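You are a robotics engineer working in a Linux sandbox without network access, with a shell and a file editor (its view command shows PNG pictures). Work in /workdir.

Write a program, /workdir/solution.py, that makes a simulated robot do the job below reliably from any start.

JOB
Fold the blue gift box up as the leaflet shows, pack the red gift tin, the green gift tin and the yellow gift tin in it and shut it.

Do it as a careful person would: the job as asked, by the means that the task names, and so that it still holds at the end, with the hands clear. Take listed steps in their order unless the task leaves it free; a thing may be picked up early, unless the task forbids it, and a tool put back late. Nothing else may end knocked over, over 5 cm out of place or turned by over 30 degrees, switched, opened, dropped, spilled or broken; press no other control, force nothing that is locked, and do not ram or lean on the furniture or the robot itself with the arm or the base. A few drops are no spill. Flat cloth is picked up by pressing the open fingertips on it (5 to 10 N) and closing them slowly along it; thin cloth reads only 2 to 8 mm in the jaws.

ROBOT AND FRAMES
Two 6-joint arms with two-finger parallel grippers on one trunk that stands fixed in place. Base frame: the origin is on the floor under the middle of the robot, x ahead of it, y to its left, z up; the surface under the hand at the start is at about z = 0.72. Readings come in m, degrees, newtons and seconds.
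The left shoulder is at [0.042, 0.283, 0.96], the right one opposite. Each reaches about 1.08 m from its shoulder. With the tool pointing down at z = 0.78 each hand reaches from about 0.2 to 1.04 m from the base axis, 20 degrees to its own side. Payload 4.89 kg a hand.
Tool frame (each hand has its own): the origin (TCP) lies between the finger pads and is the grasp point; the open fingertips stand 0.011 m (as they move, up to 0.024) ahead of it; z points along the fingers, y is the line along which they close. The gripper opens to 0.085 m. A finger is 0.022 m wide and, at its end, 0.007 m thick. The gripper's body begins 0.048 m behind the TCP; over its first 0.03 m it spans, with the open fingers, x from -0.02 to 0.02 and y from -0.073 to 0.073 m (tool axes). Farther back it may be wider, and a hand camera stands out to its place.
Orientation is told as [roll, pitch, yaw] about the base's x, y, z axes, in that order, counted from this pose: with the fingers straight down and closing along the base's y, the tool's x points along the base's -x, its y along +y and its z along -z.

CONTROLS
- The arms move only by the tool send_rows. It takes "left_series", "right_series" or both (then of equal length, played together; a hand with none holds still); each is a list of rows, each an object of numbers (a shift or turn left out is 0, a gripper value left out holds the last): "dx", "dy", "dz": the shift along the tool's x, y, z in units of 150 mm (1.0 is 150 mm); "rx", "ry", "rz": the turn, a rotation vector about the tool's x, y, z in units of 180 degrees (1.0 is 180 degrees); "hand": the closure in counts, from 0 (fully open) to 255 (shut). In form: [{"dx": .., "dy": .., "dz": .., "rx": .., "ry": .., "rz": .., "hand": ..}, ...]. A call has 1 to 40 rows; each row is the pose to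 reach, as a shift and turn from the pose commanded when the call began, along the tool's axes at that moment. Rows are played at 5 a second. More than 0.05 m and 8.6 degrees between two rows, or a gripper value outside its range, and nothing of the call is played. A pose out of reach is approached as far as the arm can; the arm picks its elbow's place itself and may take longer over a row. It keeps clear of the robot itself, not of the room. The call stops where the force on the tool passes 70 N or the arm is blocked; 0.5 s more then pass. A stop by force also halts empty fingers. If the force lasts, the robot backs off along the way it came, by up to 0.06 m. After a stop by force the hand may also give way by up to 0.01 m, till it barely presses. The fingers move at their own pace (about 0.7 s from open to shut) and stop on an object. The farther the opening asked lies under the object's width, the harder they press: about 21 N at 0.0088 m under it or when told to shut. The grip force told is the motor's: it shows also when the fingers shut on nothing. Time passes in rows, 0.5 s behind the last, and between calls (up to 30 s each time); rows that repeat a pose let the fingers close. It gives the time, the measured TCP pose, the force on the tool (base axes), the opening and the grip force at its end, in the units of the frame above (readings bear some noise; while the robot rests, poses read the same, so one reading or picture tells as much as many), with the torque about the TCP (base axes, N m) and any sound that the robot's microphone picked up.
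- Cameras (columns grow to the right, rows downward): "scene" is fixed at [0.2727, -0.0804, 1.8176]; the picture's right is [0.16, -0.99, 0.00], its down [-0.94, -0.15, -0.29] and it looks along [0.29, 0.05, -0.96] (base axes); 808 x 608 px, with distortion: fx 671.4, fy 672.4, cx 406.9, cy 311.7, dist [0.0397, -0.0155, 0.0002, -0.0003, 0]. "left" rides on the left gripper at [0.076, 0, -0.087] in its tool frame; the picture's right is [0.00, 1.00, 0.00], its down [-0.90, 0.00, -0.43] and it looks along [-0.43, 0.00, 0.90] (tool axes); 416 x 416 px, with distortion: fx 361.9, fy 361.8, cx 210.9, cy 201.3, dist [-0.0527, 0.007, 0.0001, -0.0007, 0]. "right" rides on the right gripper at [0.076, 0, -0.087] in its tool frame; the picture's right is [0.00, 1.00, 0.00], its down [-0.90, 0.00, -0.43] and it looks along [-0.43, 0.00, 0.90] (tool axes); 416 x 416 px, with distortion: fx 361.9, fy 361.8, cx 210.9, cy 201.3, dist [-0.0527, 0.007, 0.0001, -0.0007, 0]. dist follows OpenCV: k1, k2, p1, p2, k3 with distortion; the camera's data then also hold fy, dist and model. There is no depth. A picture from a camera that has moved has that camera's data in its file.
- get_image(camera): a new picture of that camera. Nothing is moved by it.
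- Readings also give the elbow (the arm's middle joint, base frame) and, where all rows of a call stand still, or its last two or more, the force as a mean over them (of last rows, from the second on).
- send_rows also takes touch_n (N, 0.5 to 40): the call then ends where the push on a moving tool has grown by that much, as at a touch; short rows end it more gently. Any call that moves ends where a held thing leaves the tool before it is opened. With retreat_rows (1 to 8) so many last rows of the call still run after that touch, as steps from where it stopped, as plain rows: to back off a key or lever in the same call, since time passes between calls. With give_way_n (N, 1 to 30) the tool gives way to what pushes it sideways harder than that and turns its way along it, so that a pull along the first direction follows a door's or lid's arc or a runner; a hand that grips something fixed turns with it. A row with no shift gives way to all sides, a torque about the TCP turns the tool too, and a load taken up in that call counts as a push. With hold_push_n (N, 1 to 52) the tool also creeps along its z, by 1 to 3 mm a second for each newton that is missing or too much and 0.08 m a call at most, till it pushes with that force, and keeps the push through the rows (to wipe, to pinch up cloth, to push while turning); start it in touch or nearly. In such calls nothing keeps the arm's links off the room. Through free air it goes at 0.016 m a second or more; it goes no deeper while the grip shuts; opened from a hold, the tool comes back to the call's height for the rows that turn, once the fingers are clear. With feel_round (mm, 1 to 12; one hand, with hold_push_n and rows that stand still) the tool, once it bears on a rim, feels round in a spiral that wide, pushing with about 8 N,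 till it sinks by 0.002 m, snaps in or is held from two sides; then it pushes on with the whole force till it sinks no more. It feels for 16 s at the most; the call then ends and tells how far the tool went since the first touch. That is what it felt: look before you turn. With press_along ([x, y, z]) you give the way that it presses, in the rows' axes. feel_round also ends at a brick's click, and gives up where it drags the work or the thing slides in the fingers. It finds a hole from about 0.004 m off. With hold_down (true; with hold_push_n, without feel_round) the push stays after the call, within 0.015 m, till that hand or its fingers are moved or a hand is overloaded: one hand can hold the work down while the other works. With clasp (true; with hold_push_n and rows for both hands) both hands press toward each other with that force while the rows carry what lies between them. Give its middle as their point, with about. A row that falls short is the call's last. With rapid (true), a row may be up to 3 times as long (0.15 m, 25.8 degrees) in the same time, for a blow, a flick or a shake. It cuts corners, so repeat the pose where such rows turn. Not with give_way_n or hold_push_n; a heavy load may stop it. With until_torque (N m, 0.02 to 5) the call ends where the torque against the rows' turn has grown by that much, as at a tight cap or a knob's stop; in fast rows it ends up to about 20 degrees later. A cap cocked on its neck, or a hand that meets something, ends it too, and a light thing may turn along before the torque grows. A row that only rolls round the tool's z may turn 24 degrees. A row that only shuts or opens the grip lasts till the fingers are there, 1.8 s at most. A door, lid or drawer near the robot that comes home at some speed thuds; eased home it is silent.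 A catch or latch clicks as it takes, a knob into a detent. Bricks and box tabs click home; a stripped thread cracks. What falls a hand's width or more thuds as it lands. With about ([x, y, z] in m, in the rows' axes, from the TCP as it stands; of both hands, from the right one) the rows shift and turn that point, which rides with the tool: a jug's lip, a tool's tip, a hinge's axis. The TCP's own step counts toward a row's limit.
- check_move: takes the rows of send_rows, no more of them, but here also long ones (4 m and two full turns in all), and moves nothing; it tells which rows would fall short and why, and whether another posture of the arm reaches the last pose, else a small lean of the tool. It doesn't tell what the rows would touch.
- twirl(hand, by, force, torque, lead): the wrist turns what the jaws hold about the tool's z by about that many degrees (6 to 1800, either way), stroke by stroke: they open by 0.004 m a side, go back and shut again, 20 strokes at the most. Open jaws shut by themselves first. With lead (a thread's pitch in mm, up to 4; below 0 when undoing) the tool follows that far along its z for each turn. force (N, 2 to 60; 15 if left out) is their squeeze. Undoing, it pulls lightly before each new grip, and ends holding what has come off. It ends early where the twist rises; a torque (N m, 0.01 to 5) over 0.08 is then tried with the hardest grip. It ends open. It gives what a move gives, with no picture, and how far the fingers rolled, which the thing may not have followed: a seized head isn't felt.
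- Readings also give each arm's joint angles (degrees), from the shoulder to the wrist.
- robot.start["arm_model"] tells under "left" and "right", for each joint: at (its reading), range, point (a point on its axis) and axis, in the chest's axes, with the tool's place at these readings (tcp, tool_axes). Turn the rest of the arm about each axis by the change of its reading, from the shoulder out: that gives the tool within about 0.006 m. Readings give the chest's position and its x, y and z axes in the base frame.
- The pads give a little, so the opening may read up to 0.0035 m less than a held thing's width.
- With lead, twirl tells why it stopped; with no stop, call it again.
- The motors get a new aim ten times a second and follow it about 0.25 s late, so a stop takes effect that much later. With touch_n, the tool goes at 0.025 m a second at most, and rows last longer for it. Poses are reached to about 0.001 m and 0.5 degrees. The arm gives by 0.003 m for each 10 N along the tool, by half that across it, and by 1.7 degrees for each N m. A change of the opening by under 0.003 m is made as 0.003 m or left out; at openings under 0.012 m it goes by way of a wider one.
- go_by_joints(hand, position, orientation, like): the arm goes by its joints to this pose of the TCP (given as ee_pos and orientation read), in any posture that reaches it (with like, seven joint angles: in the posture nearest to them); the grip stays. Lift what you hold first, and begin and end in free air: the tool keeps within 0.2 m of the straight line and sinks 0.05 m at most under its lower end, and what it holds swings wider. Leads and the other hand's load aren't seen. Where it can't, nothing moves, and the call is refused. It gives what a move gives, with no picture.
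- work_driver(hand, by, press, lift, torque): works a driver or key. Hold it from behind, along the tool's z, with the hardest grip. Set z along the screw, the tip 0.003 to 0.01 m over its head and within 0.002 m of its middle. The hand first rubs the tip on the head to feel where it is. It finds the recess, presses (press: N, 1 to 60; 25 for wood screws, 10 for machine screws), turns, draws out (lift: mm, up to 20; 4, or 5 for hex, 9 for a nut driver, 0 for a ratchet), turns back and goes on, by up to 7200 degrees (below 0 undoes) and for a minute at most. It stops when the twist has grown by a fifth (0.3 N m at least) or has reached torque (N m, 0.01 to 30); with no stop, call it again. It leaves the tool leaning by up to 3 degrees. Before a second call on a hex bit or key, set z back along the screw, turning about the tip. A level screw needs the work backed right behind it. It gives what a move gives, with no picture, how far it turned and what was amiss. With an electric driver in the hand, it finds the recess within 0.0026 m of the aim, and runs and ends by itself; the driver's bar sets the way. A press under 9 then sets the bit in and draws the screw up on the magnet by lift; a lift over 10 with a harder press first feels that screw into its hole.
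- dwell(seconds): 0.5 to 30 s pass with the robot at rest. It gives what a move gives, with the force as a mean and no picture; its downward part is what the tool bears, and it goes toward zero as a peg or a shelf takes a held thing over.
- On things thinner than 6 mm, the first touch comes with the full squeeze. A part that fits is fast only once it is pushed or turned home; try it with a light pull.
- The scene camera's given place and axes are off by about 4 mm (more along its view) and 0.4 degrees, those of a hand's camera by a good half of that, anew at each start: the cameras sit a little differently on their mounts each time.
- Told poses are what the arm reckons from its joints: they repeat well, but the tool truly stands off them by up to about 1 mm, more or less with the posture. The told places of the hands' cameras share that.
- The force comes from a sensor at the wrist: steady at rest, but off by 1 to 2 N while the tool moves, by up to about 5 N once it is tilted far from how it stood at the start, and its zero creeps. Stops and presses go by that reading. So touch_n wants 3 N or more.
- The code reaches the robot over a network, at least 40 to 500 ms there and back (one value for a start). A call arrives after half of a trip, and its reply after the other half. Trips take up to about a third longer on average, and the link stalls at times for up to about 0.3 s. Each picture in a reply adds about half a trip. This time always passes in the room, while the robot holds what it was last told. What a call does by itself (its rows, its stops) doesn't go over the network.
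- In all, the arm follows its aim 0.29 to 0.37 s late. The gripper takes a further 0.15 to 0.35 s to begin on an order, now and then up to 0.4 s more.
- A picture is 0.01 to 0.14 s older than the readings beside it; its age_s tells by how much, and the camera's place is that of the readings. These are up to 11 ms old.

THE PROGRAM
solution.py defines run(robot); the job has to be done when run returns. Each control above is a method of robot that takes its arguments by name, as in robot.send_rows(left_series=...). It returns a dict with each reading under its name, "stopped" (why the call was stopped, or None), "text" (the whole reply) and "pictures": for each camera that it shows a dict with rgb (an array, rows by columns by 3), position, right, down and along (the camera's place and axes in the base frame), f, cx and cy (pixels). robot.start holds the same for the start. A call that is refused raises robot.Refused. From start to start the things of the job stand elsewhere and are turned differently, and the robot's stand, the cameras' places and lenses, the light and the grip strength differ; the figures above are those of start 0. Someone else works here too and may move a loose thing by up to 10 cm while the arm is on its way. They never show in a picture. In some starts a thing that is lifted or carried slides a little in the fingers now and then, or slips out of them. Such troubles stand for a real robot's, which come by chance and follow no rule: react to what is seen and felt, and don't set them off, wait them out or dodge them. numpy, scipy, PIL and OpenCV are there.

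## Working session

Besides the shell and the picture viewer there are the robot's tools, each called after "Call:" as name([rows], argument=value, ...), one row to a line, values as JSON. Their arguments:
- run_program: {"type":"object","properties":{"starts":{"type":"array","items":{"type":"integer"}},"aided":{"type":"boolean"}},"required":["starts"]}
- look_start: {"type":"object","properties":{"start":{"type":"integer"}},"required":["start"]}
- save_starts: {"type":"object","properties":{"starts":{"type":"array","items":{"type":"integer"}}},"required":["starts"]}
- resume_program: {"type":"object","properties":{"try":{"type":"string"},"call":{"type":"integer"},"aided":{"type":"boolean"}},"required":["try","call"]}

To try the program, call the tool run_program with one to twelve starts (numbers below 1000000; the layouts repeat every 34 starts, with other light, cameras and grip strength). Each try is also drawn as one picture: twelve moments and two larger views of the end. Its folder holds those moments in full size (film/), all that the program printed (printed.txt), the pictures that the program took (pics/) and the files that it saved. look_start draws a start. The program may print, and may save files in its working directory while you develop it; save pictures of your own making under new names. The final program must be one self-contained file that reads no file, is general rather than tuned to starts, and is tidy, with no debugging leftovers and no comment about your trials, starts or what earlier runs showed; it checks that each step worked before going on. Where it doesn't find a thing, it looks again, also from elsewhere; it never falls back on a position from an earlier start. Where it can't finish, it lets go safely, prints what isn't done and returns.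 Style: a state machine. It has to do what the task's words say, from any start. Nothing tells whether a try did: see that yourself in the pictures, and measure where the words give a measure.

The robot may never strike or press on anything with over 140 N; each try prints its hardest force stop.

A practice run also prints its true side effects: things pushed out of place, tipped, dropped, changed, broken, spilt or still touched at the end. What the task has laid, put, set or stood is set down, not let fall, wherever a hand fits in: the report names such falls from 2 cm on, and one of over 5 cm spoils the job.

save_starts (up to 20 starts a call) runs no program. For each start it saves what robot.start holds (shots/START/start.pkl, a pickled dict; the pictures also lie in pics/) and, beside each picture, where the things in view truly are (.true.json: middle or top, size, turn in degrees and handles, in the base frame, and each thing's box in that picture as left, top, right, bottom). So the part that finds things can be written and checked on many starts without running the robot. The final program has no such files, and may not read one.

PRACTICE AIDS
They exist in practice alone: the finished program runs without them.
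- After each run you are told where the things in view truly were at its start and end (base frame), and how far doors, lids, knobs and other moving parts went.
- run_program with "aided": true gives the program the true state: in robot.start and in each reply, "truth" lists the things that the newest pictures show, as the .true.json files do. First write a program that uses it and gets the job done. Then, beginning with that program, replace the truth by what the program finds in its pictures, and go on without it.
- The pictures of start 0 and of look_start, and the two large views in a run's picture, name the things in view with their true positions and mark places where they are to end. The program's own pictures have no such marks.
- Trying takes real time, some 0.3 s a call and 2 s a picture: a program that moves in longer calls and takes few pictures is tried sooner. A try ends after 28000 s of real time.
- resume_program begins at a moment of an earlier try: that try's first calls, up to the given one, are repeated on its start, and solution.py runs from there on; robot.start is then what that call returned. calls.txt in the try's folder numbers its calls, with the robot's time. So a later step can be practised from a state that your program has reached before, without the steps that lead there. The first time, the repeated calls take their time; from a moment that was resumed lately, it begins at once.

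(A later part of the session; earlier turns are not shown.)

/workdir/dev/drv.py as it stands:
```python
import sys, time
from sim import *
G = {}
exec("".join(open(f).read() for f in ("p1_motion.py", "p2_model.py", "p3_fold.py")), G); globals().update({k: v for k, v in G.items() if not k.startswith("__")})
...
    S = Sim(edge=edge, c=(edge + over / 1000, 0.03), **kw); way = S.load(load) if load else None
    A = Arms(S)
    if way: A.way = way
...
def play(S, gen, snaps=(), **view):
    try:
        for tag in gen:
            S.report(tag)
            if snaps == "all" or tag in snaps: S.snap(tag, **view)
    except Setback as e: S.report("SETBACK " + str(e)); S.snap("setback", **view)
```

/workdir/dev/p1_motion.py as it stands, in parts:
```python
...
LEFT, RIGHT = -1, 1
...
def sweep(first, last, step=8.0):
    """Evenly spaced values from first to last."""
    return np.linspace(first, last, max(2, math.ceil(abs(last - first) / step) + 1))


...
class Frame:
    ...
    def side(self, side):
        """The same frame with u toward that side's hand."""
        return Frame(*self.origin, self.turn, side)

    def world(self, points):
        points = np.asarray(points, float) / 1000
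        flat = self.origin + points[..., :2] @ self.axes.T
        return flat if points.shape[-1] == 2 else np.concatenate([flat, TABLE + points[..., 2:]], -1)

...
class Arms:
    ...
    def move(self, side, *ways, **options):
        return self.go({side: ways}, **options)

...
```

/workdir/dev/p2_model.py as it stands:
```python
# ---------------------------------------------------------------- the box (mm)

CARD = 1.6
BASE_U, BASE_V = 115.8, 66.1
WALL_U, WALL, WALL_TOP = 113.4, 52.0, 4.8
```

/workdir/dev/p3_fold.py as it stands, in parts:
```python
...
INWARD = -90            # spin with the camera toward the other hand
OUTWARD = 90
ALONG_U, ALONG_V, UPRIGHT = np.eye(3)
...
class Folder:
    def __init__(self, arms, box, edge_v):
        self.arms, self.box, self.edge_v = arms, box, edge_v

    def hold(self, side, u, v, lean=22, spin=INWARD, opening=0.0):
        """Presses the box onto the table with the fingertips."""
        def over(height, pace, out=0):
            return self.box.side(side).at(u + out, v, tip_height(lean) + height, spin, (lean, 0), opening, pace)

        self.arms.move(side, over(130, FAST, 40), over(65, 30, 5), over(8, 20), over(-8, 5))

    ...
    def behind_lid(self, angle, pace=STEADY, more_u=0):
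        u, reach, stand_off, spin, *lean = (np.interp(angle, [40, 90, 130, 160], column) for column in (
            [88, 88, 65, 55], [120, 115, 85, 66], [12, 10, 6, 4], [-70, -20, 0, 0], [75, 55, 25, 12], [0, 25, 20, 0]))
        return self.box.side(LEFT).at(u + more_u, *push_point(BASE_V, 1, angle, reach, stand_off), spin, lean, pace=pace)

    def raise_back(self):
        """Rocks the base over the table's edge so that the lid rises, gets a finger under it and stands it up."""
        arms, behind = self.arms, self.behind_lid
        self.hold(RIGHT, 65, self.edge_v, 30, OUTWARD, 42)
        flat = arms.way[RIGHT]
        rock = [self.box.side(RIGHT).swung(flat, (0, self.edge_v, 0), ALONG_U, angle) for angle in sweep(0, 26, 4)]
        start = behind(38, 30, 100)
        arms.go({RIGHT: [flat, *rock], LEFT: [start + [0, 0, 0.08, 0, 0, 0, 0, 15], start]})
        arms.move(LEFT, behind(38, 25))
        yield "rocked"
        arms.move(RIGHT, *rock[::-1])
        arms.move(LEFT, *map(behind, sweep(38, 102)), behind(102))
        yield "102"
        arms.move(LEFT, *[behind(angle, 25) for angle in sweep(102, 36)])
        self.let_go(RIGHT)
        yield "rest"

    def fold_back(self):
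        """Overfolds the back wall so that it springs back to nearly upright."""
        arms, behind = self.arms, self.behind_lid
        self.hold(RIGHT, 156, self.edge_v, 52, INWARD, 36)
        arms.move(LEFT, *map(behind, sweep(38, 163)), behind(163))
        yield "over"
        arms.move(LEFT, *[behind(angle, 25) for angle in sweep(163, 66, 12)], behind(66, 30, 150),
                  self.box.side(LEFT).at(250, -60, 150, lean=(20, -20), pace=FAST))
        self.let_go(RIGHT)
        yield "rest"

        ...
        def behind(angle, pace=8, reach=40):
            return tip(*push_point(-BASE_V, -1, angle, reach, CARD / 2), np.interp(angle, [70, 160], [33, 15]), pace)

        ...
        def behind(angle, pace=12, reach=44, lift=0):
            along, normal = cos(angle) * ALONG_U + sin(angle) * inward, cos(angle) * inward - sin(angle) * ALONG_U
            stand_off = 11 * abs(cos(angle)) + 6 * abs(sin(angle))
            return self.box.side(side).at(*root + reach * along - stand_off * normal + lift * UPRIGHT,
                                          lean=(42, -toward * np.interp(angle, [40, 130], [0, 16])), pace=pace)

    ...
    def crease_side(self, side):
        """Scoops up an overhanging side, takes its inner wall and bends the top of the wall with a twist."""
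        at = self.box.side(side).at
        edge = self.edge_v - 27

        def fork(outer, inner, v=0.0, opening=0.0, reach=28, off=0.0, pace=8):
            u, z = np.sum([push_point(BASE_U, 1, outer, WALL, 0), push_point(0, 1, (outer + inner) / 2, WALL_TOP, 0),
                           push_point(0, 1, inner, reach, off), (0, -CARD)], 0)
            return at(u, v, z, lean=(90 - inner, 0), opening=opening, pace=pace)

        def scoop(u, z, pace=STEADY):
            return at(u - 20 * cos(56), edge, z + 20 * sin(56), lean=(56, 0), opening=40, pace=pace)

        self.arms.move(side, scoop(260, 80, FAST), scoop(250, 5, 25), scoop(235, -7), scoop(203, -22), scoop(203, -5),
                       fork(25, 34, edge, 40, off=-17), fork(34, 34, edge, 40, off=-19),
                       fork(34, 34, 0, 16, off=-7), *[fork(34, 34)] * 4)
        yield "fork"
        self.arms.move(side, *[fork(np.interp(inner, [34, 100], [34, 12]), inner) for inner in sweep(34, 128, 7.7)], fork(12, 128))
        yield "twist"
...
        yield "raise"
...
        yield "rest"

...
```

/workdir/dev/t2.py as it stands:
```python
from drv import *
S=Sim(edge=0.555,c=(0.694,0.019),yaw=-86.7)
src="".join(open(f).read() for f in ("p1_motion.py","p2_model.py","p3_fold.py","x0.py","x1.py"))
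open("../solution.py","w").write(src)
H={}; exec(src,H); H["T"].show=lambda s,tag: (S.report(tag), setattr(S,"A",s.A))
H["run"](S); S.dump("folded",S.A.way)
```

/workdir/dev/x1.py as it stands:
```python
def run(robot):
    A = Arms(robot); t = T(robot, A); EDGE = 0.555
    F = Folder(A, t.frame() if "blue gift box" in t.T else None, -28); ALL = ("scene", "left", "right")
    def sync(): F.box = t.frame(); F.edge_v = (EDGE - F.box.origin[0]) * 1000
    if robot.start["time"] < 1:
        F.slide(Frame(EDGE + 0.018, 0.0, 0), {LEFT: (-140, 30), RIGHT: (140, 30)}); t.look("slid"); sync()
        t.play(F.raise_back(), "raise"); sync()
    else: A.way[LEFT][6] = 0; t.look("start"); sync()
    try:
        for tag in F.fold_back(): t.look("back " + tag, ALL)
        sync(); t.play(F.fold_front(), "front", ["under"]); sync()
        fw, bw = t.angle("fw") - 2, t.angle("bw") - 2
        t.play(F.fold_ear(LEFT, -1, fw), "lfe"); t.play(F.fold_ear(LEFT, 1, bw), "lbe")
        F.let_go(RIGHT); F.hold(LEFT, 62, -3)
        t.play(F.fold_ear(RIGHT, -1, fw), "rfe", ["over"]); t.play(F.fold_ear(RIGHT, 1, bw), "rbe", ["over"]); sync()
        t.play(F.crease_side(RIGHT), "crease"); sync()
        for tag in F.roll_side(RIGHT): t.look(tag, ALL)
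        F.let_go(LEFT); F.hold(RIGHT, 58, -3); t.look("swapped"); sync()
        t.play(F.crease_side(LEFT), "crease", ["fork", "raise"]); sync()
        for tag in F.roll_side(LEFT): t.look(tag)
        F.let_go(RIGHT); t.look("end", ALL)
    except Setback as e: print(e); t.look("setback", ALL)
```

```bash
cd /workdir/dev; python - <<'EOF'
s=open('p3_fold.py').read()
s=s.replace('''    def __init__(self, arms, box, edge_v):
        self.arms, self.box, self.edge_v = arms, box, edge_v
''','''    def __init__(self, arms, box, edge):
        self.arms, self.box, self.edge = arms, box, edge

    def edge_v(self, side, u):
        """Where the table's edge passes under the box at this u."""
        frame = self.box.side(side)
        return (self.edge - frame.world((u, 0))[0]) * 1000 / frame.axes[0, 1]
''')
s=s.replace("over(-8, 5))","over(-9, 5))")
s=s.replace("[40, 90, 130, 160], column","[40, 85, 125, 160], column").replace("[88, 88, 65, 55], [120, 115, 85, 66], [12, 10, 6, 4]","[88, 88, 60, 45], [120, 110, 46, 41], [12, 10, 7, 3]").replace("[0, 25, 20, 0]","[0, 28, 25, 0]")
s=s.replace('''        self.hold(RIGHT, 65, self.edge_v, 30, OUTWARD, 42)''','''        edge = self.edge_v(RIGHT, 65)
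        self.hold(RIGHT, 65, edge - 3, 30, OUTWARD, 36)''')
s=s.replace("(0, self.edge_v, 0), ALONG_U, angle) for angle in sweep(0, 26, 4)]","(0, edge, 0), ALONG_U, angle) for angle in sweep(0, 30, 4)]")
s=s.replace("start = behind(38, 30, 100)","start = behind(34, 30, 100)").replace("arms.move(LEFT, behind(38, 25))","arms.move(LEFT, behind(34, 25))")
s=s.replace("sweep(38, 102)), behind(102))","sweep(34, 92)), behind(92))").replace("sweep(102, 36)","sweep(92, 34)").replace('yield "102"','yield "92"')
s=s.replace("self.hold(RIGHT, 156, self.edge_v, 52, INWARD, 36)","self.hold(RIGHT, 156, self.edge_v(RIGHT, 156), 52, INWARD, 36)")
s=s.replace("*map(behind, sweep(38, 163)), behind(163))","*map(behind, sweep(34, 162)), behind(162))").replace("sweep(163, 66, 12)","sweep(162, 66, 12)")
s=s.replace("edge = self.edge_v - 27","edge = self.edge_v(side, 220) - 27")
open('p3_fold.py','w').write(s)
s=open('x1.py').read()
s=s.replace("else None, -28)","else None, EDGE)").replace("; F.edge_v = (EDGE - F.box.origin[0]) * 1000","").replace("EDGE + 0.018","EDGE + 0.020")
open('x1.py','w').write(s)
EOF
time python t2.py
```

```text
[slid 8s] x=578 yaw=-90 lock= | l:pad>low=19.3 r:pad>row=15.6
[raise:rocked 19s] bw=-3 lid=-2 x=575 tilt=30 | 
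[raise:92 26s] bw=90 lid=7 llw=12 x=578 tilt=0 | l:linkp>llw=1.0 l:couplerp>llw=1.9 l:back>llw=0.9 l:back>lid=0.9 l:pad>lid=0.9
[raise:rest 31s] bw=44 lid=1 llw=14 x=577 | l:pad>lid=0.9 l:back>lid=0.7 l:couplerp>llw=1.1
[back over 45s] bw=146 lid=2 lbe=-10 rbe=-10 llw=12 rwt=1 x=564 yaw=-85 | l:couplerp>llw=0.8 r:pad>row=21.8 l:back>lid=1.0 l:back>llw=0.4 l:pad>lid=2.3 l:pad>bw=18.7
[back rest 54s] bw=73 lid=-1 lbe=0 rbe=0 x=551 yaw=-81 | l:pad>bw=18.3 r:pad>row=22.7 l:cam>lid=0.4 l:cam>llw=0.2 l:pad>lid=2.1
[front:over 68s] fw=156 lfe=-73 rfe=-73 llw=11 rwt=0 x=553 yaw=-82 | l:pad>fw=23.4
   near {'room': (36, 'left:w2', 'bar', 61.8)}
[front:rest 71s] fw=81 lfe=-35 rfe=-35 | l:pad>fw=5.9
[lfe:over 79s] fw=80 lfe=160 rfe=-34 | l:back>lfe=0.5 l:pad>lfe=0.8
   joints left [[-22, 4, 122, 139, 46, -18], [37, 34, 155, 189, 107, 42]]
[lfe:rest 82s] fw=79 lfe=84 | l:pad>lfe=0.4
[lbe:over 89s] fw=80 lfe=83 lbe=160 llw=12 | l:back>lbe=0.6 l:pad>lbe=0.6
[lbe:rest 92s] bw=72 lfe=82 lbe=83 | l:pad>lbe=0.5
[rfe:rest 109s] bw=65 lid=-2 lbe=82 llw=11 yaw=-83 tilt=26 | l:couplern>lid=1.0
   near {'arm-card': (18, 'left:w3', 'llw', 103.5)}
[rbe:rest 119s] bw=59 rbe=49 rlw=22 x=543 y=37 yaw=-82 | l:couplern>lid=2.9 r:pad>row=4.0 r:elbowp>rbe=0.8 l:palm>lbe=0.5 l:couplern>lbe=2.5 r:couplerp>rlw=8.0 r:back>rbe=0.8 r:pad>rbe=11.2 r:pad>riw=1.8
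   near {'arm-card': (18, 'left:w3', 'llw', 109.1)}
[crease:fork 126s] bw=61 lid=-1 rbe=48 rlw=23 rwt=2 x=548 y=56 tilt=30 | l:couplern>lid=1.1 r:pad>riw=8.8 r:couplern>table=21.9
   near {'table': (0, 'right:couplern', 'table', 121.1)}
[crease:twist 129s] bw=56 lid=-6 rlw=140 | l:couplern>lid=0.9 r:block>rlw=2.6 r:body>left:cam=7.6
   near {'arm-card': (-1, 'right:w3', 'rlw', 128.4), 'arms': (-6, 'left:cam', 'right:w3', 128.6)}
[crease:raise 133s] bw=60 lid=-2 rlw=70 | r:block>rlw=1.5 r:body>left:cam=6.8 r:palm>rlw=0.9 l:couplern>bw=0.6 l:couplern>lid=0.6 l:cam>right:palm=8.2
   near {'arms': (-6, 'left:cam', 'right:w3', 129.5), 'arm-card': (12, 'right:w3', 'rlw', 129.5)}
[crease:rest 137s] bw=59 lid=-1 llw=12 rlw=64 y=55 tilt=31 | r:palm>rlw=0.8 l:cam>right:palm=6.2 r:block>rlw=2.8 l:couplern>bw=0.5 l:couplern>lid=1.1
   near {'arms': (0, 'left:cam', 'right:palm', 132.8), 'arm-card': (10, 'right:w3', 'rlw', 134.4)}
[up 142s] bw=61 lid=-2 rbe=49 llw=11 rlw=66 rwt=1 x=549 tilt=30 | l:couplern>lid=1.1 r:pad>riw=3.9 r:pad>rwt=5.3 r:pad>row=6.0 l:couplern>bw=0.5 r:elbown>rbe=2.0 r:pad>rbe=1.1
   near {'arm-card': (15, 'left:w3', 'tf', 139.9), 'arms': (36, 'left:cam', 'right:backp', 141.5)}
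[level 144s] bw=59 lid=1 rbe=50 rlw=64 rwt=2 x=550 y=56 yaw=-81 tilt=31 | l:couplern>bw=1.0 l:couplern>lid=0.8 r:linkn>rbe=2.2
   near {'arm-card': (16, 'left:w3', 'tf', 142.6)}
[level2 145s] bw=57 lid=0 rbe=56 yaw=-80 | r:linkn>rbe=2.3
   near {'arm-card': (20, 'left:w3', 'tf', 143.9)}
[level3 146s] bw=54 rbe=63 rlw=65 tilt=29 | r:linkn>rbe=2.0 r:elbown>rbe=0.7
   near {'arms': (32, 'left:cam', 'right:couplerp', 145.0)}
[down 147s] bw=58 lid=1 rbe=79 rlw=110 yaw=-79 tilt=23 | r:linkn>rbe=2.2 r:elbown>rbe=0.8 r:block>rlw=1.8 r:pad>rbe=1.7
   near {'arms': (4, 'left:cam', 'right:couplerp', 146.3), 'arm-card': (15, 'right:w3', 'rlw', 146.3)}
[pinch 149s] bw=64 rbe=84 rlw=90 x=551 tilt=19 | r:linkn>rbe=0.8 r:pad>rbe=0.3 r:block>rlw=1.3 r:elbown>rbe=1.1
   near {'arms': (0, 'left:cam', 'right:couplerp', 147.0), 'arm-card': (7, 'right:w3', 'rlw', 148.8)}
[free 151s] bw=58 lid=-2 rbe=47 rlw=66 y=57 yaw=-78 tilt=32 | r:block>rlw=1.7 r:linkn>rbe=0.2 r:body>rlw=0.5 l:couplern>bw=2.0 r:elbown>rbe=0.5
   near {'arms': (10, 'left:cam', 'right:couplerp', 150.3), 'arm-card': (-1, 'right:w3', 'rlw', 149.7)}
[swapped 158s] bw=66 lid=-1 rlw=65 x=539 yaw=-77 tilt=0 | 
   near {'arms': (0, 'left:linkp', 'right:cam', 156.7), 'arm-card': (6, 'left:w3', 'tf', 151.4)}
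[crease:twist 171s] bw=67 rbe=48 low=13 lwt=49 liw=66 y=56 | l:pad>liw=51.2
   near {'arms': (11, 'left:w3', 'right:cam', 170.2), 'table': (0, 'left:linkp', 'table', 162.2)}
[crease:rest 178s] lfe=83 low=33 lwt=22 liw=32 | l:pad>liw=57.1
   near {'arms': (11, 'left:w3', 'right:cam', 170.9)}
[up 183s] lfe=88 lbe=91 low=86 lwt=21 liw=31 yaw=-76 | l:pad>low=2.2
[level 185s] bw=72 lfe=93 lbe=107 low=91 lwt=32 liw=44 | l:pad>low=1.7 l:pad>liw=3.6
[level2 186s] bw=75 lfe=98 lbe=112 low=92 liw=54 yaw=-77 tilt=1 | l:pad>liw=8.0
[level3 187s] bw=79 lfe=113 lbe=118 rlw=62 low=95 lwt=30 liw=62 tilt=3 | l:pad>liw=12.6
   near {'arm-card': (18, 'right:w3', 'rlw', 186.4)}
[down 188s] fw=81 bw=82 lid=-5 lfe=114 rlw=33 lwt=28 liw=70 tilt=10 | r:couplerp>rlw=3.5 l:pad>liw=51.9
   near {'arm-card': (12, 'right:w3', 'rlw', 187.7)}
[pinch 191s] fw=85 bw=85 lid=-4 tf=-1 lfe=90 rfe=-35 lbe=90 llw=12 rlw=22 low=90 lwt=90 liw=90 yaw=-76 tilt=4 lock=l | r:couplerp>rlw=4.0 l:pad>liw=51.8 l:pad>low=21.0
   near {'arm-card': (9, 'right:w3', 'rlw', 188.8)}
[free 193s] lid=-5 tf=0 lfe=89 lbe=89 tilt=0 | 
[end 195s] rlw=21 | 
real	0m27.273s
user	0m27.372s
sys	0m0.061s
```

```bash
cd /workdir; ls; ls dev runs; wc -l dev/*.py; cat dev/p1_motion.py dev/p2_model.py
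```

```text
dev
pics
runs
shots
solution.py
start0
v
dev:
cam.py
crop.py
drv.py
e1.py
e2.py
e3.py
e4.py
e5.py
e6.py
lib0.py
mont.py
p1_motion.py
p2_model.py
p3_fold.py
ref.npy
sim.py
st_back.pkl
st_ears.pkl
st_folded.pkl
st_pressed.pkl
st_roll.pkl
t1.py
t2.py
t3.py
x0.py
x1.py

runs:
003_start31
004_start31
005_start31
006_start31
007_start31
008_start31
009_start31
010_start31
011_start31
012_start31
013_start31
   22 dev/cam.py
    9 dev/crop.py
   15 dev/drv.py
   25 dev/e1.py
   36 dev/e2.py
   16 dev/e3.py
   34 dev/e4.py
   17 dev/e5.py
   34 dev/e6.py
   83 dev/lib0.py
   10 dev/mont.py
  177 dev/p1_motion.py
    7 dev/p2_model.py
  176 dev/p3_fold.py
  216 dev/sim.py
   14 dev/t1.py
    6 dev/t2.py
   10 dev/t3.py
   22 dev/x0.py
   24 dev/x1.py
  953 total
import math
import re

import cv2
import numpy as np
from scipy import optimize
from scipy.spatial.transform import Rotation

TABLE = 0.72
HAND = {-1: "left", 1: "right"}
LEFT, RIGHT = -1, 1
DOWN = np.diag([-1.0, 1.0, -1.0])
FAST, STEADY, SLOW = 45, 15, 6          # mm for each row
WIDEST = 85


class Setback(Exception):
    """A step did not go as planned."""


def sin(degrees):
    return math.sin(math.radians(degrees))


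def cos(degrees):
    return math.cos(math.radians(degrees))


def wrap(degrees, period=360.0):
    return (degrees + period / 2) % period - period / 2


def turn_matrix(degrees):
    return np.array([[cos(degrees), -sin(degrees)], [sin(degrees), cos(degrees)]])


def sweep(first, last, step=8.0):
    """Evenly spaced values from first to last."""
    return np.linspace(first, last, max(2, math.ceil(abs(last - first) / step) + 1))


# ---------------------------------------------------------------- moving the hands
# A waypoint is [x, y, z of the fingertips' middle (m), spin, lean to +x, lean to +y (degrees),
# opening (mm), pace (mm a row)]. At spin 0 the hand's camera is on the robot's side.

def tip_ahead(opening):
    """How far the fingertips stand ahead of the TCP (m)."""
    return (math.sqrt(57.5 ** 2 - (opening / 2 - 5.7) ** 2) - 33.0) / 1000


def turn_of(spin, lean_x, lean_y):
    return Rotation.from_rotvec([-lean_y, lean_x, 0.0], degrees=True) * Rotation.from_euler("z", spin, degrees=True)


def spin_and_lean(turn, near):
    """Splits a rotation into the spin next to near and the lean."""
    up = turn.apply([0.0, 0.0, 1.0])
    lean = up[:2] / max(np.hypot(*up[:2]), 1e-9) * math.degrees(math.acos(min(1.0, up[2])))
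    spin = (turn_of(0.0, *lean).inv() * turn).as_rotvec(degrees=True)[2]
    return near + wrap(spin - near), *lean


def tool_pose(way):
    axes = turn_of(*way[3:6]).as_matrix() @ DOWN
    return way[:3] - axes[:, 2] * tip_ahead(way[6]), axes


class Frame:
    """A level frame on the table, in mm: u to the right, v away from the robot at turn 0."""

    def __init__(self, x, y, turn, mirror=1):
        self.origin, self.turn, self.mirror = np.array([x, y], float), turn, mirror
        self.axes = turn_matrix(turn) @ np.array([[0.0, 1.0], [-mirror, 0.0]])

    def side(self, side):
        """The same frame with u toward that side's hand."""
        return Frame(*self.origin, self.turn, side)

    def world(self, points):
        points = np.asarray(points, float) / 1000
        flat = self.origin + points[..., :2] @ self.axes.T
        return flat if points.shape[-1] == 2 else np.concatenate([flat, TABLE + points[..., 2:]], -1)

    def local(self, xy):
        return (np.asarray(xy)[..., :2] - self.origin) @ self.axes * 1000

    def at(self, u, v, z, spin=0.0, lean=(0.0, 0.0), opening=0.0, pace=STEADY):
        return np.array([*self.world([u, v, z]), self.turn + self.mirror * spin,
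                         *self.axes @ lean, opening, pace])

    def swung(self, way, point, axis, degrees):
        """A waypoint turned about a line of this frame."""
        centre = self.world(point)
        turn = Rotation.from_rotvec((self.world(np.add(point, axis)) - centre) * 1000 * self.mirror * degrees,
                                    degrees=True)
        return np.array([*centre + turn.apply(way[:3] - centre),
                         *spin_and_lean(turn * turn_of(*way[3:6]), way[3]), *way[6:]])


class Arms:
    """Plays waypoint paths as rows and keeps track of the commanded poses."""

    def __init__(self, robot):
        self.robot, self.reply = robot, robot.start
        self.way = {side: self.measured(side) for side in HAND}
        self.clicks = 0

    def reading(self, side, name):
        return np.array(self.reply[f"{HAND[side]}_{name}"], float)

    def opening(self, side):
        return float(self.reading(side, "width")) * 1000

    def measured(self, side, opening=None):
        """The measured pose as a waypoint."""
        turn = Rotation.from_euler("xyz", self.reading(side, "orientation"), degrees=True)
        joints = self.reading(side, "joint angles")
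        opening = min(self.opening(side), WIDEST) if opening is None else opening
        return np.array([*self.reading(side, "ee_pos") - turn.apply([0.0, 0.0, tip_ahead(opening)]),
                         *spin_and_lean(turn, side * (joints[0] - joints[6])), opening, FAST])

    def like(self, side, dz=0.0, z=None, opening=None, pace=STEADY):
        """The present waypoint with another height (mm) or opening."""
        way = self.way[side].copy()
        way[2] = way[2] + dz / 1000 if z is None else TABLE + z / 1000
        way[6] = way[6] if opening is None else opening
        way[7] = pace
        return way

    def rows_between(self, first, last):
        (p0, r0), (p1, r1) = tool_pose(first), tool_pose(last)
        turn = np.linalg.norm([last[3] - first[3], np.hypot(*(last[4:6] - first[4:6]))])
        turn = max(turn, math.degrees(Rotation.from_matrix(r0.T @ r1).magnitude()))
        return max(1, math.ceil(np.linalg.norm(p1 - p0) * 1000 / last[7] - 0.01), math.ceil(turn / 7.8))

    def go(self, paths, carrying=False, **options):
        """Plays {side: [waypoints]} together. Returns True where a touch that was asked for ended it."""
        tracks = {side: [] for side in paths}
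        now = {side: self.way[side] for side in paths}
        for index in range(max(map(len, paths.values()))):
            goal = {side: path[min(index, len(path) - 1)] for side, path in paths.items()}
            count = max(self.rows_between(now[side], goal[side]) for side in paths)
            for side in paths:
                tracks[side] += list(np.linspace(now[side], goal[side], count + 1)[1:])
            now = goal
        for first in range(0, max(map(len, tracks.values())), 40):
            part = {side: track[first:first + 40] for side, track in tracks.items()}
            series = {f"{HAND[side]}_series": self.as_rows(side, track) for side, track in part.items()}
            self.reply = self.robot.send_rows(**series, **options)
            self.clicks += "click" in self.reply["text"]
            stopped = self.reply["stopped"]
            if not stopped:
                self.way.update({side: track[-1] for side, track in part.items()})
                continue
            row = re.search(r"row (\d+)", stopped)
            row = first + (int(row[1]) - 1 if row else 0)
            self.way.update({side: self.measured(side, track[row][6]) for side, track in tracks.items()})
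            if "as much as was asked" in stopped:
                return True
            if "left the tool" in stopped and not carrying:
                return self.go({side: track[row:] for side, track in tracks.items()}, **options)
            raise Setback(f"a move was stopped: {stopped}")
        return False

    def move(self, side, *ways, **options):
        return self.go({side: ways}, **options)

    def as_rows(self, side, track):
        origin, axes = tool_pose(self.way[side])
        rows = []
        for way in track:
            position, turned = tool_pose(way)
            shift = axes.T @ (position - origin) / 0.15
            turn = Rotation.from_matrix(axes.T @ turned).as_rotvec() / math.pi
            row = dict(zip(("dx", "dy", "dz", "rx", "ry", "rz"), map(float, [*shift, *turn])))
            rows.append({**row, "hand": float(np.clip(255 * (1 - way[6] / WIDEST), 0, 255))})
        return rows
# ---------------------------------------------------------------- the box (mm)

CARD = 1.6
BASE_U, BASE_V = 115.8, 66.1
WALL_U, WALL, WALL_TOP = 113.4, 52.0, 4.8
```

```bash
cd /workdir; cat dev/p3_fold.py dev/x0.py dev/x1.py dev/drv.py dev/t2.py
```

```text
# ---------------------------------------------------------------- folding
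# Paths are given in the box's frame, seen from the working hand: u points to that hand's side.

CLEAR = 260             # height (mm) at which a hand passes over the standing lid
INWARD = -90            # spin with the camera toward the other hand
OUTWARD = 90
ALONG_U, ALONG_V, UPRIGHT = np.eye(3)


def tip_height(lean):
    """Height of the fingertips' middle when their lowest edge lies on the card."""
    return CARD + 11 * sin(lean)


def push_point(hinge, toward, angle, reach, stand_off):
    """(along, z) of a point that lies behind a panel which has turned by angle about its hinge."""
    return (hinge + toward * (reach * cos(angle) + stand_off * sin(angle)),
            CARD / 2 + reach * sin(angle) - stand_off * cos(angle))


class Folder:
    def __init__(self, arms, box, edge):
        self.arms, self.box, self.edge = arms, box, edge

    def edge_v(self, side, u):
        """Where the table's edge passes under the box at this u."""
        frame = self.box.side(side)
        return (self.edge - frame.world((u, 0))[0]) * 1000 / frame.axes[0, 1]

    def hold(self, side, u, v, lean=22, spin=INWARD, opening=0.0):
        """Presses the box onto the table with the fingertips."""
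        def over(height, pace, out=0):
            return self.box.side(side).at(u + out, v, tip_height(lean) + height, spin, (lean, 0), opening, pace)

        self.arms.move(side, over(130, FAST, 40), over(65, 30, 5), over(8, 20), over(-9, 5))

    def let_go(self, side):
        self.arms.move(side, self.arms.like(side, dz=15, pace=SLOW), self.arms.like(side, z=130, pace=30))

    def slide(self, goal, points):
        """Presses both hands on the card at points {side: (u, v)} and slides it to the goal."""
        start = self.box

        def on(frame, side, height, pace):
            way = frame.at(*points[side], CARD + height, pace=pace)
            way[3] = side * 45 + (frame.turn - (start.turn + goal.turn) / 2)
            return way

        frames = [Frame(*(start.origin + share * (goal.origin - start.origin)), start.turn + share * (goal.turn - start.turn))
                  for share in np.linspace(0, 1, 8)]
        self.arms.go({side: [on(start, side, 100, FAST), on(start, side, 8, 25), on(start, side, -3, 4)] +
                      [on(frame, side, -3, 10) for frame in frames] + [on(goal, side, 8, SLOW), on(goal, side, 120, 30)]
                      for side in HAND})
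        self.box = goal

    def behind_lid(self, angle, pace=STEADY, more_u=0):
        u, reach, stand_off, spin, *lean = (np.interp(angle, [40, 85, 125, 160], column) for column in (
            [88, 88, 60, 45], [120, 110, 46, 41], [12, 10, 7, 3], [-70, -20, 0, 0], [75, 55, 25, 12], [0, 28, 25, 0]))
        return self.box.side(LEFT).at(u + more_u, *push_point(BASE_V, 1, angle, reach, stand_off), spin, lean, pace=pace)

    def raise_back(self):
        """Rocks the base over the table's edge so that the lid rises, gets a finger under it and stands it up."""
        arms, behind = self.arms, self.behind_lid
        edge = self.edge_v(RIGHT, 65)
        self.hold(RIGHT, 65, edge - 3, 30, OUTWARD, 36)
        flat = arms.way[RIGHT]
        rock = [self.box.side(RIGHT).swung(flat, (0, edge, 0), ALONG_U, angle) for angle in sweep(0, 30, 4)]
        start = behind(34, 30, 100)
        arms.go({RIGHT: [flat, *rock], LEFT: [start + [0, 0, 0.08, 0, 0, 0, 0, 15], start]})
        arms.move(LEFT, behind(34, 25))
        yield "rocked"
        arms.move(RIGHT, *rock[::-1])
        arms.move(LEFT, *map(behind, sweep(34, 92)), behind(92))
        yield "92"
        arms.move(LEFT, *[behind(angle, 25) for angle in sweep(92, 34)])
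        self.let_go(RIGHT)
        yield "rest"

    def fold_back(self):
        """Overfolds the back wall so that it springs back to nearly upright."""
        arms, behind = self.arms, self.behind_lid
        self.hold(RIGHT, 156, self.edge_v(RIGHT, 156), 52, INWARD, 36)
        arms.move(LEFT, *map(behind, sweep(34, 162)), behind(162))
        yield "over"
        arms.move(LEFT, *[behind(angle, 25) for angle in sweep(162, 66, 12)], behind(66, 30, 150),
                  self.box.side(LEFT).at(250, -60, 150, lean=(20, -20), pace=FAST))
        self.let_go(RIGHT)
        yield "rest"

    def fold_front(self):
        """Lifts the overhanging front wall from below and overfolds it."""
        def tip(v, z, lean=33, pace=STEADY):
            return self.box.side(LEFT).at(60, v - 11 * cos(lean), z - 11 * sin(lean), lean=(0, -lean), pace=pace)

        def behind(angle, pace=8, reach=40):
            return tip(*push_point(-BASE_V, -1, angle, reach, CARD / 2), np.interp(angle, [70, 160], [33, 15]), pace)

        self.hold(RIGHT, 65, 18, 15, 0)
        self.arms.move(LEFT, tip(-128, 90, 20, FAST), tip(-130, 0, 25, 25), tip(-116, -32, 30), tip(-104, -32), tip(-104, -12, pace=7))
        yield "under"
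        self.arms.move(LEFT, *map(behind, sweep(0, 162, 12)), behind(162))
        yield "over"
        self.arms.move(LEFT, *[behind(angle, STEADY) for angle in sweep(162, 70, 18)], behind(70, STEADY, 100))
        yield "rest"

    def fold_ear(self, side, toward, wall_angle):
        """Sweeps the ear of the front (toward = -1) or back (1) wall far in, so that it springs back to square."""
        up = np.array([0, toward * cos(wall_angle), sin(wall_angle)])
        inward = np.array([0, -toward * sin(wall_angle), cos(wall_angle)])
        root = np.array([WALL_U, toward * BASE_V, CARD / 2]) + 26 * up

        def behind(angle, pace=12, reach=44, lift=0):
            along, normal = cos(angle) * ALONG_U + sin(angle) * inward, cos(angle) * inward - sin(angle) * ALONG_U
            stand_off = 11 * abs(cos(angle)) + 6 * abs(sin(angle))
            return self.box.side(side).at(*root + reach * along - stand_off * normal + lift * UPRIGHT,
                                          lean=(42, -toward * np.interp(angle, [40, 130], [0, 16])), pace=pace)

        self.arms.move(side, behind(0, FAST, 150, 80), behind(-35, 30, 110, 40), behind(-60, 25, 75), behind(-60, STEADY),
                       *map(behind, sweep(-40, 163, 15)), behind(163))
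        yield "over"
        self.arms.move(side, *[behind(angle, 20) for angle in sweep(163, 65, 25)], behind(50, 25, 65, 20),
                       behind(25, 30, 130, 70))
        yield "rest"

    def crease_side(self, side):
        """Scoops up an overhanging side, takes its inner wall and bends the top of the wall with a twist."""
        at = self.box.side(side).at
        edge = self.edge_v(side, 220) - 27

        def fork(outer, inner, v=0.0, opening=0.0, reach=28, off=0.0, pace=8):
            u, z = np.sum([push_point(BASE_U, 1, outer, WALL, 0), push_point(0, 1, (outer + inner) / 2, WALL_TOP, 0),
                           push_point(0, 1, inner, reach, off), (0, -CARD)], 0)
            return at(u, v, z, lean=(90 - inner, 0), opening=opening, pace=pace)

        def scoop(u, z, pace=STEADY):
            return at(u - 20 * cos(56), edge, z + 20 * sin(56), lean=(56, 0), opening=40, pace=pace)

        self.arms.move(side, scoop(260, 80, FAST), scoop(250, 5, 25), scoop(235, -7), scoop(203, -22), scoop(203, -5),
                       fork(25, 34, edge, 40, off=-17), fork(34, 34, edge, 40, off=-19),
                       fork(34, 34, 0, 16, off=-7), *[fork(34, 34)] * 4)
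        yield "fork"
        self.arms.move(side, *[fork(np.interp(inner, [34, 100], [34, 12]), inner) for inner in sweep(34, 128, 7.7)], fork(12, 128))
        yield "twist"
        self.arms.move(side, *[fork(outer, np.interp(outer, [12, 70], [128, 125])) for outer in sweep(12, 70, 10)], fork(70, 125))
        yield "raise"
        self.arms.move(side, *[fork(outer, outer + 57) for outer in sweep(68, 36, 7.7)], *[fork(36, 93, opening=40)] * 3,
                       fork(36, 93, opening=40, reach=75, pace=STEADY))
        yield "rest"

    def roll_side(self, side):
        """One finger stands the outer wall up, the other tucks the inner wall down over the ears; then they pinch."""
        at = self.box.side(side).at

        def astride(outer, inner, pace=SLOW):
            (u, z), (du, dz) = np.add(outer, inner) / 2, np.subtract(outer, inner)
            return at(u, 0, z, lean=(math.degrees(math.atan2(-dz, du)), 0), opening=math.hypot(du, dz), pace=pace)

        def behind(angle, reach=38, pace=8):
            outer = push_point(BASE_U, 1, angle, reach, 1)
            return astride(outer, np.add(outer, (-80 * cos(50), 80 * sin(50))), pace)

        face = BASE_U + 1.5
        self.arms.move(side, behind(50, 125, 25), behind(18, 85, STEADY), behind(20, 48), *map(behind, sweep(35, 88, 12)))
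        yield "up"
        self.arms.move(side, *[astride((face, 37), inner) for inner in ((86, 86), (84, 62))])
        yield "level"
        self.arms.move(side, astride((face, 36), (83, 54)))
        yield "level2"
        self.arms.move(side, astride((face, 35), (82, 47)))
        yield "level3"
        self.arms.move(side, astride((face, 35), (82, 45)), astride((face, 26), (82, 26)))
        yield "down"
        self.arms.move(side, astride((face, 20), (94, 20), 3), astride((face, 16), (105, 16), 3), *[at(WALL_U, 0, 14, pace=4)] * 4)
        yield "pinch"
        self.arms.move(side, *[at(WALL_U, 0, 14, opening=30)] * 3, at(WALL_U, 0, 130, opening=30, pace=30))
        yield "free"


class T:
    def __init__(s, robot, arms): s.r = robot; s.A = arms; s.T = {}; s.take(robot.start)
    def take(s, rep):
        t = rep.get("truth") or []
        if isinstance(t, dict): t = t["things"]
        s.new = {x["name"]: x for x in t}; s.T.update(s.new)
    def look(s, tag="", cams=("scene",)):
        new = {}
        for c in cams: s.take(s.r.get_image(camera=c)); new.update(s.new)
        s.new = new; s.show(tag)
    def show(s, tag=""):
        b = s.new.get("blue gift box"); R = s.A.reply
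        print(f"{tag} t={R['time']:.0f}", (b["centre"], b["yaw"], b["tilt"]) if b else None, " ".join(f"{s.ab(n)}={t['now']:.0f}" for n, t in s.new.items() if "now" in t and abs(t["now"]) > 1),
              "F", np.round(R["left_force"]).astype(int), np.round(R["right_force"]).astype(int), "clicks", s.A.clicks)
    def ab(s, n): return "".join(w[0] for w in n.split()[3:]) if len(n.split()) > 4 else n.split()[3]
    def angle(s, k): return next(t["now"] for n, t in s.T.items() if "now" in t and s.ab(n) == k)
    def frame(s): b = s.T["blue gift box"]; return Frame(*b["centre"][:2], wrap(b["yaw"] + 90))
    def play(s, gen, name, skip=()):
        for tag in gen:
            if tag not in skip: s.look(name + ":" + tag)


def run(robot):
    A = Arms(robot); t = T(robot, A); EDGE = 0.555
    F = Folder(A, t.frame() if "blue gift box" in t.T else None, EDGE); ALL = ("scene", "left", "right")
    def sync(): F.box = t.frame()
    if robot.start["time"] < 1:
        F.slide(Frame(EDGE + 0.020, 0.0, 0), {LEFT: (-140, 30), RIGHT: (140, 30)}); t.look("slid"); sync()
        t.play(F.raise_back(), "raise"); sync()
    else: A.way[LEFT][6] = 0; t.look("start"); sync()
    try:
        for tag in F.fold_back(): t.look("back " + tag, ALL)
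        sync(); t.play(F.fold_front(), "front", ["under"]); sync()
        fw, bw = t.angle("fw") - 2, t.angle("bw") - 2
        t.play(F.fold_ear(LEFT, -1, fw), "lfe"); t.play(F.fold_ear(LEFT, 1, bw), "lbe")
        F.let_go(RIGHT); F.hold(LEFT, 62, -3)
        t.play(F.fold_ear(RIGHT, -1, fw), "rfe", ["over"]); t.play(F.fold_ear(RIGHT, 1, bw), "rbe", ["over"]); sync()
        t.play(F.crease_side(RIGHT), "crease"); sync()
        for tag in F.roll_side(RIGHT): t.look(tag, ALL)
        F.let_go(LEFT); F.hold(RIGHT, 58, -3); t.look("swapped"); sync()
        t.play(F.crease_side(LEFT), "crease", ["fork", "raise"]); sync()
        for tag in F.roll_side(LEFT): t.look(tag)
        F.let_go(RIGHT); t.look("end", ALL)
    except Setback as e: print(e); t.look("setback", ALL)
import sys, time
from sim import *
G = {}
exec("".join(open(f).read() for f in ("p1_motion.py", "p2_model.py", "p3_fold.py")), G); globals().update({k: v for k, v in G.items() if not k.startswith("__")})
def make(load=None, edge=0.50, off=(0, 0, 0), over=28, **kw):
    S = Sim(edge=edge, c=(edge + over / 1000, 0.03), **kw); way = S.load(load) if load else None
    A = Arms(S)
    if way: A.way = way
    F = Folder(A, Frame(edge + over / 1000 + off[0] / 1000, 0.03 + off[1] / 1000, off[2]), -over); return S, A, F
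def play(S, gen, snaps=(), **view):
    try:
        for tag in gen:
            S.report(tag)
            if snaps == "all" or tag in snaps: S.snap(tag, **view)
    except Setback as e: S.report("SETBACK " + str(e)); S.snap("setback", **view)
from drv import *
S=Sim(edge=0.555,c=(0.694,0.019),yaw=-86.7)
src="".join(open(f).read() for f in ("p1_motion.py","p2_model.py","p3_fold.py","x0.py","x1.py"))
open("../solution.py","w").write(src)
H={}; exec(src,H); H["T"].show=lambda s,tag: (S.report(tag), setattr(S,"A",s.A))
H["run"](S); S.dump("folded",S.A.way)
```

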